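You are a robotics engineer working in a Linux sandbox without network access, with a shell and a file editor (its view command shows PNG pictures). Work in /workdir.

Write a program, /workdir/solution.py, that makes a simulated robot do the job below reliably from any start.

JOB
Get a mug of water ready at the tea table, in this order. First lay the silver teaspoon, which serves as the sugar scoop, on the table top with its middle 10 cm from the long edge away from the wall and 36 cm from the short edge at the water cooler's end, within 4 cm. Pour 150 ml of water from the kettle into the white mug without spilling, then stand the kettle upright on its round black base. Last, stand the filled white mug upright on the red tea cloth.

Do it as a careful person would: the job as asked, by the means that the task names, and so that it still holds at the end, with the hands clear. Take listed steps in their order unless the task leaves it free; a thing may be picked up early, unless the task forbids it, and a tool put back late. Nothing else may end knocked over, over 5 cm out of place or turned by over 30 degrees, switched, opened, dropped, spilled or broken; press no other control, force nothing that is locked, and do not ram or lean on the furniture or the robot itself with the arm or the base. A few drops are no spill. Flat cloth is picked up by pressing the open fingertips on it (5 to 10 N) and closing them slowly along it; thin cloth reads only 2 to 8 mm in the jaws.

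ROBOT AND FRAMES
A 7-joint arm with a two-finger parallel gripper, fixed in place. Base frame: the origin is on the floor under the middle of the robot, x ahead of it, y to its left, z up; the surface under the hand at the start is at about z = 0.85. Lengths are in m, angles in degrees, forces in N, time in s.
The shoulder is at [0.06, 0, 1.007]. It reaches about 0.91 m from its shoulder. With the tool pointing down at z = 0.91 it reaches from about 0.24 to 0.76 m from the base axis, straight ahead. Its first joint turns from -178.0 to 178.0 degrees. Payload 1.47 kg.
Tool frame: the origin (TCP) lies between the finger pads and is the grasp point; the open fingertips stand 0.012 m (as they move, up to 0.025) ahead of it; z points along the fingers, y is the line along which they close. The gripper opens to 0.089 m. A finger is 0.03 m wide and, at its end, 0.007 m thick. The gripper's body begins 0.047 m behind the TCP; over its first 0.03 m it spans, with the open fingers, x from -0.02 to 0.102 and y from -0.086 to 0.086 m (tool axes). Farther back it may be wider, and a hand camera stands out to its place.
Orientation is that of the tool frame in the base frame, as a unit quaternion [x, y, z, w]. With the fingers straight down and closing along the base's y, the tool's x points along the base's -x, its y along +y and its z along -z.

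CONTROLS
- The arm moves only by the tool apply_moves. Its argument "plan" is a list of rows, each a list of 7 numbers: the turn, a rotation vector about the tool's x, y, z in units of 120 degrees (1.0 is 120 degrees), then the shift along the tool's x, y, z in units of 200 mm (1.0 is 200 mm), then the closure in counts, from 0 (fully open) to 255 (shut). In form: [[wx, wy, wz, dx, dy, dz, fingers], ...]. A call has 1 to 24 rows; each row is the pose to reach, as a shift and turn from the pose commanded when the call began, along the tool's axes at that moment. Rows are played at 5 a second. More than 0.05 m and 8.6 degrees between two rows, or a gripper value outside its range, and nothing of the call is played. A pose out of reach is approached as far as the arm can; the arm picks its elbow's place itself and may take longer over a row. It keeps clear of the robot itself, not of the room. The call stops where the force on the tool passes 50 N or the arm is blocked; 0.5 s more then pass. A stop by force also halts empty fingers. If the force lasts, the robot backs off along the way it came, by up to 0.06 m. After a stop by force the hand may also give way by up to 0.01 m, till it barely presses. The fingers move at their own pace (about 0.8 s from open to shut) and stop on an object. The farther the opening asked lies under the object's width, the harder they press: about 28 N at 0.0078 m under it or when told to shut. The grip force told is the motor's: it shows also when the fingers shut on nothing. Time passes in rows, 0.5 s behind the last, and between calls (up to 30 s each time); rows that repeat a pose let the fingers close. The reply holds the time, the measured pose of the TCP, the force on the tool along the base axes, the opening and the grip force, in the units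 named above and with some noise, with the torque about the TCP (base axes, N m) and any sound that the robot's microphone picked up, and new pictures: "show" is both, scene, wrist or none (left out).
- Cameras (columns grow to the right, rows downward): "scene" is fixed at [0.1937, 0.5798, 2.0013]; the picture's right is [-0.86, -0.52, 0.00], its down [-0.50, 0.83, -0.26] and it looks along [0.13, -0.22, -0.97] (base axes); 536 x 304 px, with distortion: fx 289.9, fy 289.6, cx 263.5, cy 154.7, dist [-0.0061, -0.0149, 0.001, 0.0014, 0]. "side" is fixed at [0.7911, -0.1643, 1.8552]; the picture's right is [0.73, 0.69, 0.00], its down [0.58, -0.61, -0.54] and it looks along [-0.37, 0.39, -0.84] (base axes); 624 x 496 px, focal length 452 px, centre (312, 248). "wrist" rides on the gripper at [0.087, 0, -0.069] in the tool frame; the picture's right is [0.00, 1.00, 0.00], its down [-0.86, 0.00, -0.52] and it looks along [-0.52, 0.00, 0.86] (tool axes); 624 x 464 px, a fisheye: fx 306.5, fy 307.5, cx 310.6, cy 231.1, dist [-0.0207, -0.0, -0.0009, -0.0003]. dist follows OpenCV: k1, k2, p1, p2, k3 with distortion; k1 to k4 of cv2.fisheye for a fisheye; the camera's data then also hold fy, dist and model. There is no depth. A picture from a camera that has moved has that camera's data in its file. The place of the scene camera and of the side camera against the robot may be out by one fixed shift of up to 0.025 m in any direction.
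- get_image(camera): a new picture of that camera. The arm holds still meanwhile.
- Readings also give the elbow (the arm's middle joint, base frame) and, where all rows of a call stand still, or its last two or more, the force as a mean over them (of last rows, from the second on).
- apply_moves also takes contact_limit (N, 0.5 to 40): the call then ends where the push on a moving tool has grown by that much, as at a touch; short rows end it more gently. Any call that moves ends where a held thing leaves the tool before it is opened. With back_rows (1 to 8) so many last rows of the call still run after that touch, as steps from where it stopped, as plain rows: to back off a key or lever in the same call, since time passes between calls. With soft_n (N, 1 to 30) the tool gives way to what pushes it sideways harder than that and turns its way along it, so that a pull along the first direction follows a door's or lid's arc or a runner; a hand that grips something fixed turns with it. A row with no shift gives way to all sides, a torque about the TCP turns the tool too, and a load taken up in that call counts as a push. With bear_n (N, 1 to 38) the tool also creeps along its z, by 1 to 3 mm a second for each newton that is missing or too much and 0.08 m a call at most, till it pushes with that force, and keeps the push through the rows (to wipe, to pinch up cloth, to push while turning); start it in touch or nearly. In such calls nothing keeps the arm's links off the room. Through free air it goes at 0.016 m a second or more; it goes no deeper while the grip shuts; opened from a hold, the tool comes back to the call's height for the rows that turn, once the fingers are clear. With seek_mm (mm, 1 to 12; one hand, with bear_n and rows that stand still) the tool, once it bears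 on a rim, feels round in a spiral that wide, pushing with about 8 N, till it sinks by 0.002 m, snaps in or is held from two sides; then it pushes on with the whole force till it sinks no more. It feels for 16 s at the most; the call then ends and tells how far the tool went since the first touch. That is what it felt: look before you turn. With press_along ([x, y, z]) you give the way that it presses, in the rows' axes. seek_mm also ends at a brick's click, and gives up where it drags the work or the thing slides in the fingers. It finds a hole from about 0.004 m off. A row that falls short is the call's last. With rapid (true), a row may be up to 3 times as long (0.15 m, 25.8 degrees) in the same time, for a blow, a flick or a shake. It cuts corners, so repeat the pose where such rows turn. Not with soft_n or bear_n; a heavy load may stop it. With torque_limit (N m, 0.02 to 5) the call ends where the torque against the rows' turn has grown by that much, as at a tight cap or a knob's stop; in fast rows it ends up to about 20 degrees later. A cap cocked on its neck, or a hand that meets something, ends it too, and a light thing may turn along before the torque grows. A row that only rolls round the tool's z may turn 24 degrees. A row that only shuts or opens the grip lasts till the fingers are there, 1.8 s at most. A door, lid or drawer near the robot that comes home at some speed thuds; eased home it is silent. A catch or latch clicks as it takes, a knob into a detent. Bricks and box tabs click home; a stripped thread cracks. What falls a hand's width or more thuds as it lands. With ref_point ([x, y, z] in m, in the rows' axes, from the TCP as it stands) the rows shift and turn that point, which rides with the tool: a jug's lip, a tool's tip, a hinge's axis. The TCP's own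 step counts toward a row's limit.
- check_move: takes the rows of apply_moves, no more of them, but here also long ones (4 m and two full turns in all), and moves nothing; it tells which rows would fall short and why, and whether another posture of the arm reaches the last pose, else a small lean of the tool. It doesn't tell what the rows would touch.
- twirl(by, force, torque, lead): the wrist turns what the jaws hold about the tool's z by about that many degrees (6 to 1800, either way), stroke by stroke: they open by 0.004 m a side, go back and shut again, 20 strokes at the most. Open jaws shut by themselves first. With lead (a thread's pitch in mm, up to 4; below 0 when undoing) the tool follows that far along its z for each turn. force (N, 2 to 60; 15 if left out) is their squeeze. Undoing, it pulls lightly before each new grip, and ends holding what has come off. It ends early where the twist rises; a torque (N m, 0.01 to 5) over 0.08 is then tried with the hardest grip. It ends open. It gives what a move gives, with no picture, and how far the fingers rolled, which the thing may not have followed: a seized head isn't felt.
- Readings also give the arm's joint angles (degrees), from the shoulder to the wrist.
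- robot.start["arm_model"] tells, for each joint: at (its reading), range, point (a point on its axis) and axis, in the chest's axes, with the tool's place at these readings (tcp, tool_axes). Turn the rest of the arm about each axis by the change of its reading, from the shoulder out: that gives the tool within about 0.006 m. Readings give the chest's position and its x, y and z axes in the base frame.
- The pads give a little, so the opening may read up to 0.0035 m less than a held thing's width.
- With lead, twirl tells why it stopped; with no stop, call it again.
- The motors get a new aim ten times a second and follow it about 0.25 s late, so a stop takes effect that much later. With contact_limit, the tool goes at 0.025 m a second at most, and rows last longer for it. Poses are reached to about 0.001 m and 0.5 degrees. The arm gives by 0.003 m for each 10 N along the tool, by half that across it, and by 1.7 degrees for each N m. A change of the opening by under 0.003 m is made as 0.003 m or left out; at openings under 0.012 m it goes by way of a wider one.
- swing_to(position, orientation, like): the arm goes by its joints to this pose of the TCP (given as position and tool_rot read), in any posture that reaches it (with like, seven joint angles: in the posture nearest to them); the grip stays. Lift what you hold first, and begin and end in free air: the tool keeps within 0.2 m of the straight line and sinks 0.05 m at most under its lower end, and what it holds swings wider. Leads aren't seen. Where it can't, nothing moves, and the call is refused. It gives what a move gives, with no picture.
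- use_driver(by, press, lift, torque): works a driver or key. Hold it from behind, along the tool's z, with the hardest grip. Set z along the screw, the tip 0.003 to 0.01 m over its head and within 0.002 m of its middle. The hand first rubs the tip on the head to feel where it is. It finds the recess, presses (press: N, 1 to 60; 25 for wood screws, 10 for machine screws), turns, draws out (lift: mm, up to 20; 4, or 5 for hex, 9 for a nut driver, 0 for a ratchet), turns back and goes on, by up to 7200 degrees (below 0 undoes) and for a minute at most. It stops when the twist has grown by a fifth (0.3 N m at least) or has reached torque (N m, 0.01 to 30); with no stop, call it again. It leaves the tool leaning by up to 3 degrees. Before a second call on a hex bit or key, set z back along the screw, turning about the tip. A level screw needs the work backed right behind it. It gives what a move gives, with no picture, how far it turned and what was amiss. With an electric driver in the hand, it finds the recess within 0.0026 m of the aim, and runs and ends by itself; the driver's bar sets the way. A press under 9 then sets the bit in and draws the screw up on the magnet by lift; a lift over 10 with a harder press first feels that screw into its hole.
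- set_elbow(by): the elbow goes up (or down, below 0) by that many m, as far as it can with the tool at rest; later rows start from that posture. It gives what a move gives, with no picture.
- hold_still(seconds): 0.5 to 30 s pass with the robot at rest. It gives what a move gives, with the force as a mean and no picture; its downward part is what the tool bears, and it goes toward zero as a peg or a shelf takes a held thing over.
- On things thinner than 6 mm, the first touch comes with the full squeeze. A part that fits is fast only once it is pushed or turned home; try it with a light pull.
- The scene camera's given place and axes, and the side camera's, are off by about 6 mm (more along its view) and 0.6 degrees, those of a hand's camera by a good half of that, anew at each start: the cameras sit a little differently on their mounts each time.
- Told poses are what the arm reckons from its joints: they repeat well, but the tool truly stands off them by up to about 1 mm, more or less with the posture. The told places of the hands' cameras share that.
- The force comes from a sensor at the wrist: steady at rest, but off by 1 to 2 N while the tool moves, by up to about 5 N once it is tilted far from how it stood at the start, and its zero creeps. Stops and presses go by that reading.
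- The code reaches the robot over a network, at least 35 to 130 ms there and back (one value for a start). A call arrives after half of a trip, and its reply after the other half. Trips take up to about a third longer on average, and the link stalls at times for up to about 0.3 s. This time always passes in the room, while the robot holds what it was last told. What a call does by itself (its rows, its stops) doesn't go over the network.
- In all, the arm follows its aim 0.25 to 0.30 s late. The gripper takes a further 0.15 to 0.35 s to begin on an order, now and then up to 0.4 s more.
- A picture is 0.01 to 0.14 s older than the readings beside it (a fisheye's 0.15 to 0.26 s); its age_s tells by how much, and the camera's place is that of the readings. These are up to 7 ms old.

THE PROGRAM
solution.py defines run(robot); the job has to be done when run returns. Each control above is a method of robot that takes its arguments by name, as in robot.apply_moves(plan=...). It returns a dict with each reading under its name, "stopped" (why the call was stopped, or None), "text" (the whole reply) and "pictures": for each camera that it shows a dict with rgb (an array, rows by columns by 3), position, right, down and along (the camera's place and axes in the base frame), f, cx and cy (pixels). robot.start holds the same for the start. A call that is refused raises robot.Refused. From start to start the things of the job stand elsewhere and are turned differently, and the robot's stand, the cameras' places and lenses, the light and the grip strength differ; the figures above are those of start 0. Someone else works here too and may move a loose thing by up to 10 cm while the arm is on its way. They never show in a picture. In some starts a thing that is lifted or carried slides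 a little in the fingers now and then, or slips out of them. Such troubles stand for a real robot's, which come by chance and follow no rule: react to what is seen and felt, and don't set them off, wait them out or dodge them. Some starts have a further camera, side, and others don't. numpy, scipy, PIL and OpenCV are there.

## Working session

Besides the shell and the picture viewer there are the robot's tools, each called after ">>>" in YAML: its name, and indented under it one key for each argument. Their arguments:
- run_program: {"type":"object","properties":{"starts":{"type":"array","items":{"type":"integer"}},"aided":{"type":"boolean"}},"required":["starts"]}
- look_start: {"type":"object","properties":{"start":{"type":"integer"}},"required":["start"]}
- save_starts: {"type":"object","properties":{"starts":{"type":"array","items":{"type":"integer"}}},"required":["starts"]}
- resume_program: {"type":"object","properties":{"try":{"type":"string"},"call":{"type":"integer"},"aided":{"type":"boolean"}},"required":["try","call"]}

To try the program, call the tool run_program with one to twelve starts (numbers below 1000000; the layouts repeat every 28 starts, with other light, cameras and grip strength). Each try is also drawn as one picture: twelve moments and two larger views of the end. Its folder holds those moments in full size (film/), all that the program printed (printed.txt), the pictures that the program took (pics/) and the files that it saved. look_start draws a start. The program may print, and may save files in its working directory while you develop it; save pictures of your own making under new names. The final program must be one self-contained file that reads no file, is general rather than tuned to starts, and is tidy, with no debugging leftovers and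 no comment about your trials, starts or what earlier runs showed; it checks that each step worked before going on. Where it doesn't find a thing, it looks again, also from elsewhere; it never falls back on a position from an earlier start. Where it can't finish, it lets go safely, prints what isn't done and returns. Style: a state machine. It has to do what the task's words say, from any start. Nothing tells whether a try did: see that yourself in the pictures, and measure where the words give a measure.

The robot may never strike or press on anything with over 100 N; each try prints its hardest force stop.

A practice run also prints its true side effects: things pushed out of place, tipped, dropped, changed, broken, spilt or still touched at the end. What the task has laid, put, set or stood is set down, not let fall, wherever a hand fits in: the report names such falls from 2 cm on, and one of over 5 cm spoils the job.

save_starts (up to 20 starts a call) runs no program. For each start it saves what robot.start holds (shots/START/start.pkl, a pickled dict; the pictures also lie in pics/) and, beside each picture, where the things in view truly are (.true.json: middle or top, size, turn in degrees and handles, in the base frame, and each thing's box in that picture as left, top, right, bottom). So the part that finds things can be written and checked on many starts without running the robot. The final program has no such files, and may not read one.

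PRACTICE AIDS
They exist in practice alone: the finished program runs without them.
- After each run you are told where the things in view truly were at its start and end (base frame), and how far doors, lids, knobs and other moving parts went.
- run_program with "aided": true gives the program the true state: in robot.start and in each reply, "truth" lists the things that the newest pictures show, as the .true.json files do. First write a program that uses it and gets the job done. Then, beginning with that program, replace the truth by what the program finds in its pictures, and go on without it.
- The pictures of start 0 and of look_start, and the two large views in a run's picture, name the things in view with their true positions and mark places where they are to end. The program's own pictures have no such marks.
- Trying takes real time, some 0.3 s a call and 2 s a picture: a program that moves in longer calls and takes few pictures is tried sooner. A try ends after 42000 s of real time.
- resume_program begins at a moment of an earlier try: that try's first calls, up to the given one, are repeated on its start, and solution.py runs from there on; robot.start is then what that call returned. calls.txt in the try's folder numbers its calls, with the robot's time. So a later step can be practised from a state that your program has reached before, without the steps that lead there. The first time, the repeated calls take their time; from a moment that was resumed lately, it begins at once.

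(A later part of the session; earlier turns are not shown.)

View /workdir/dev/ends025.png

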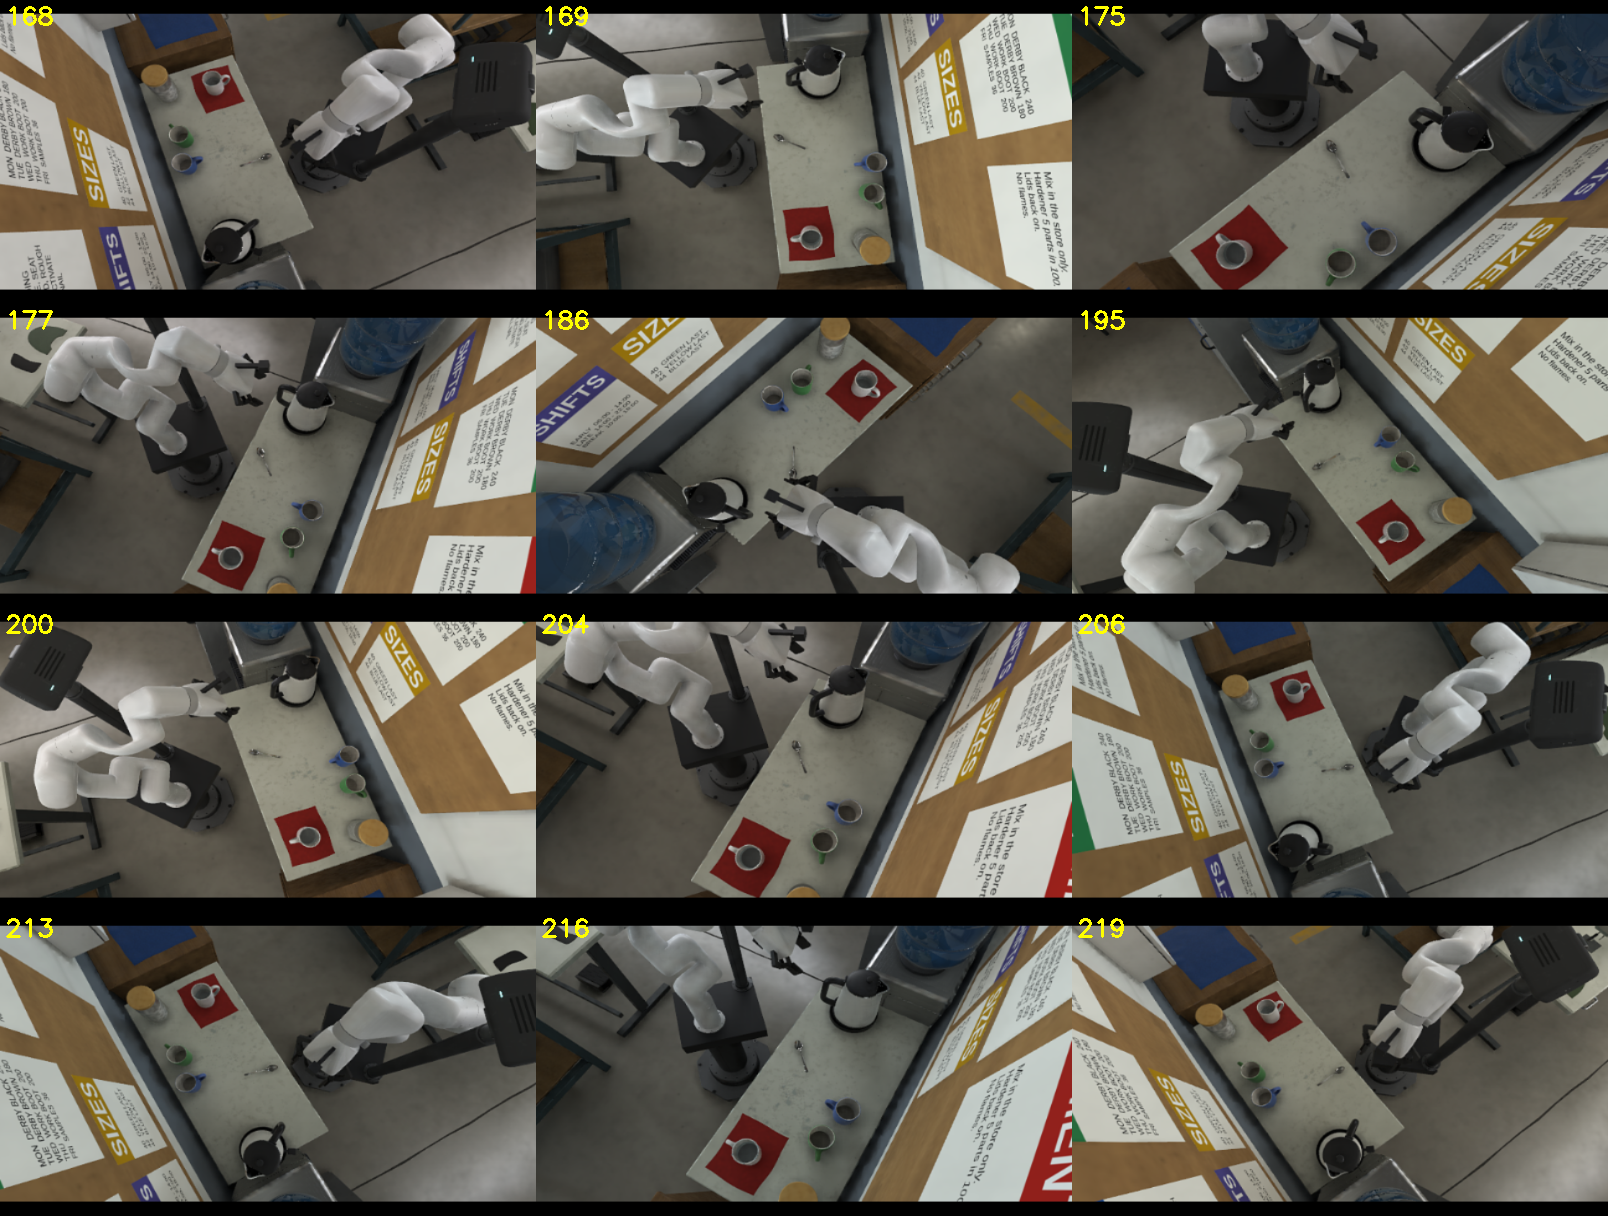

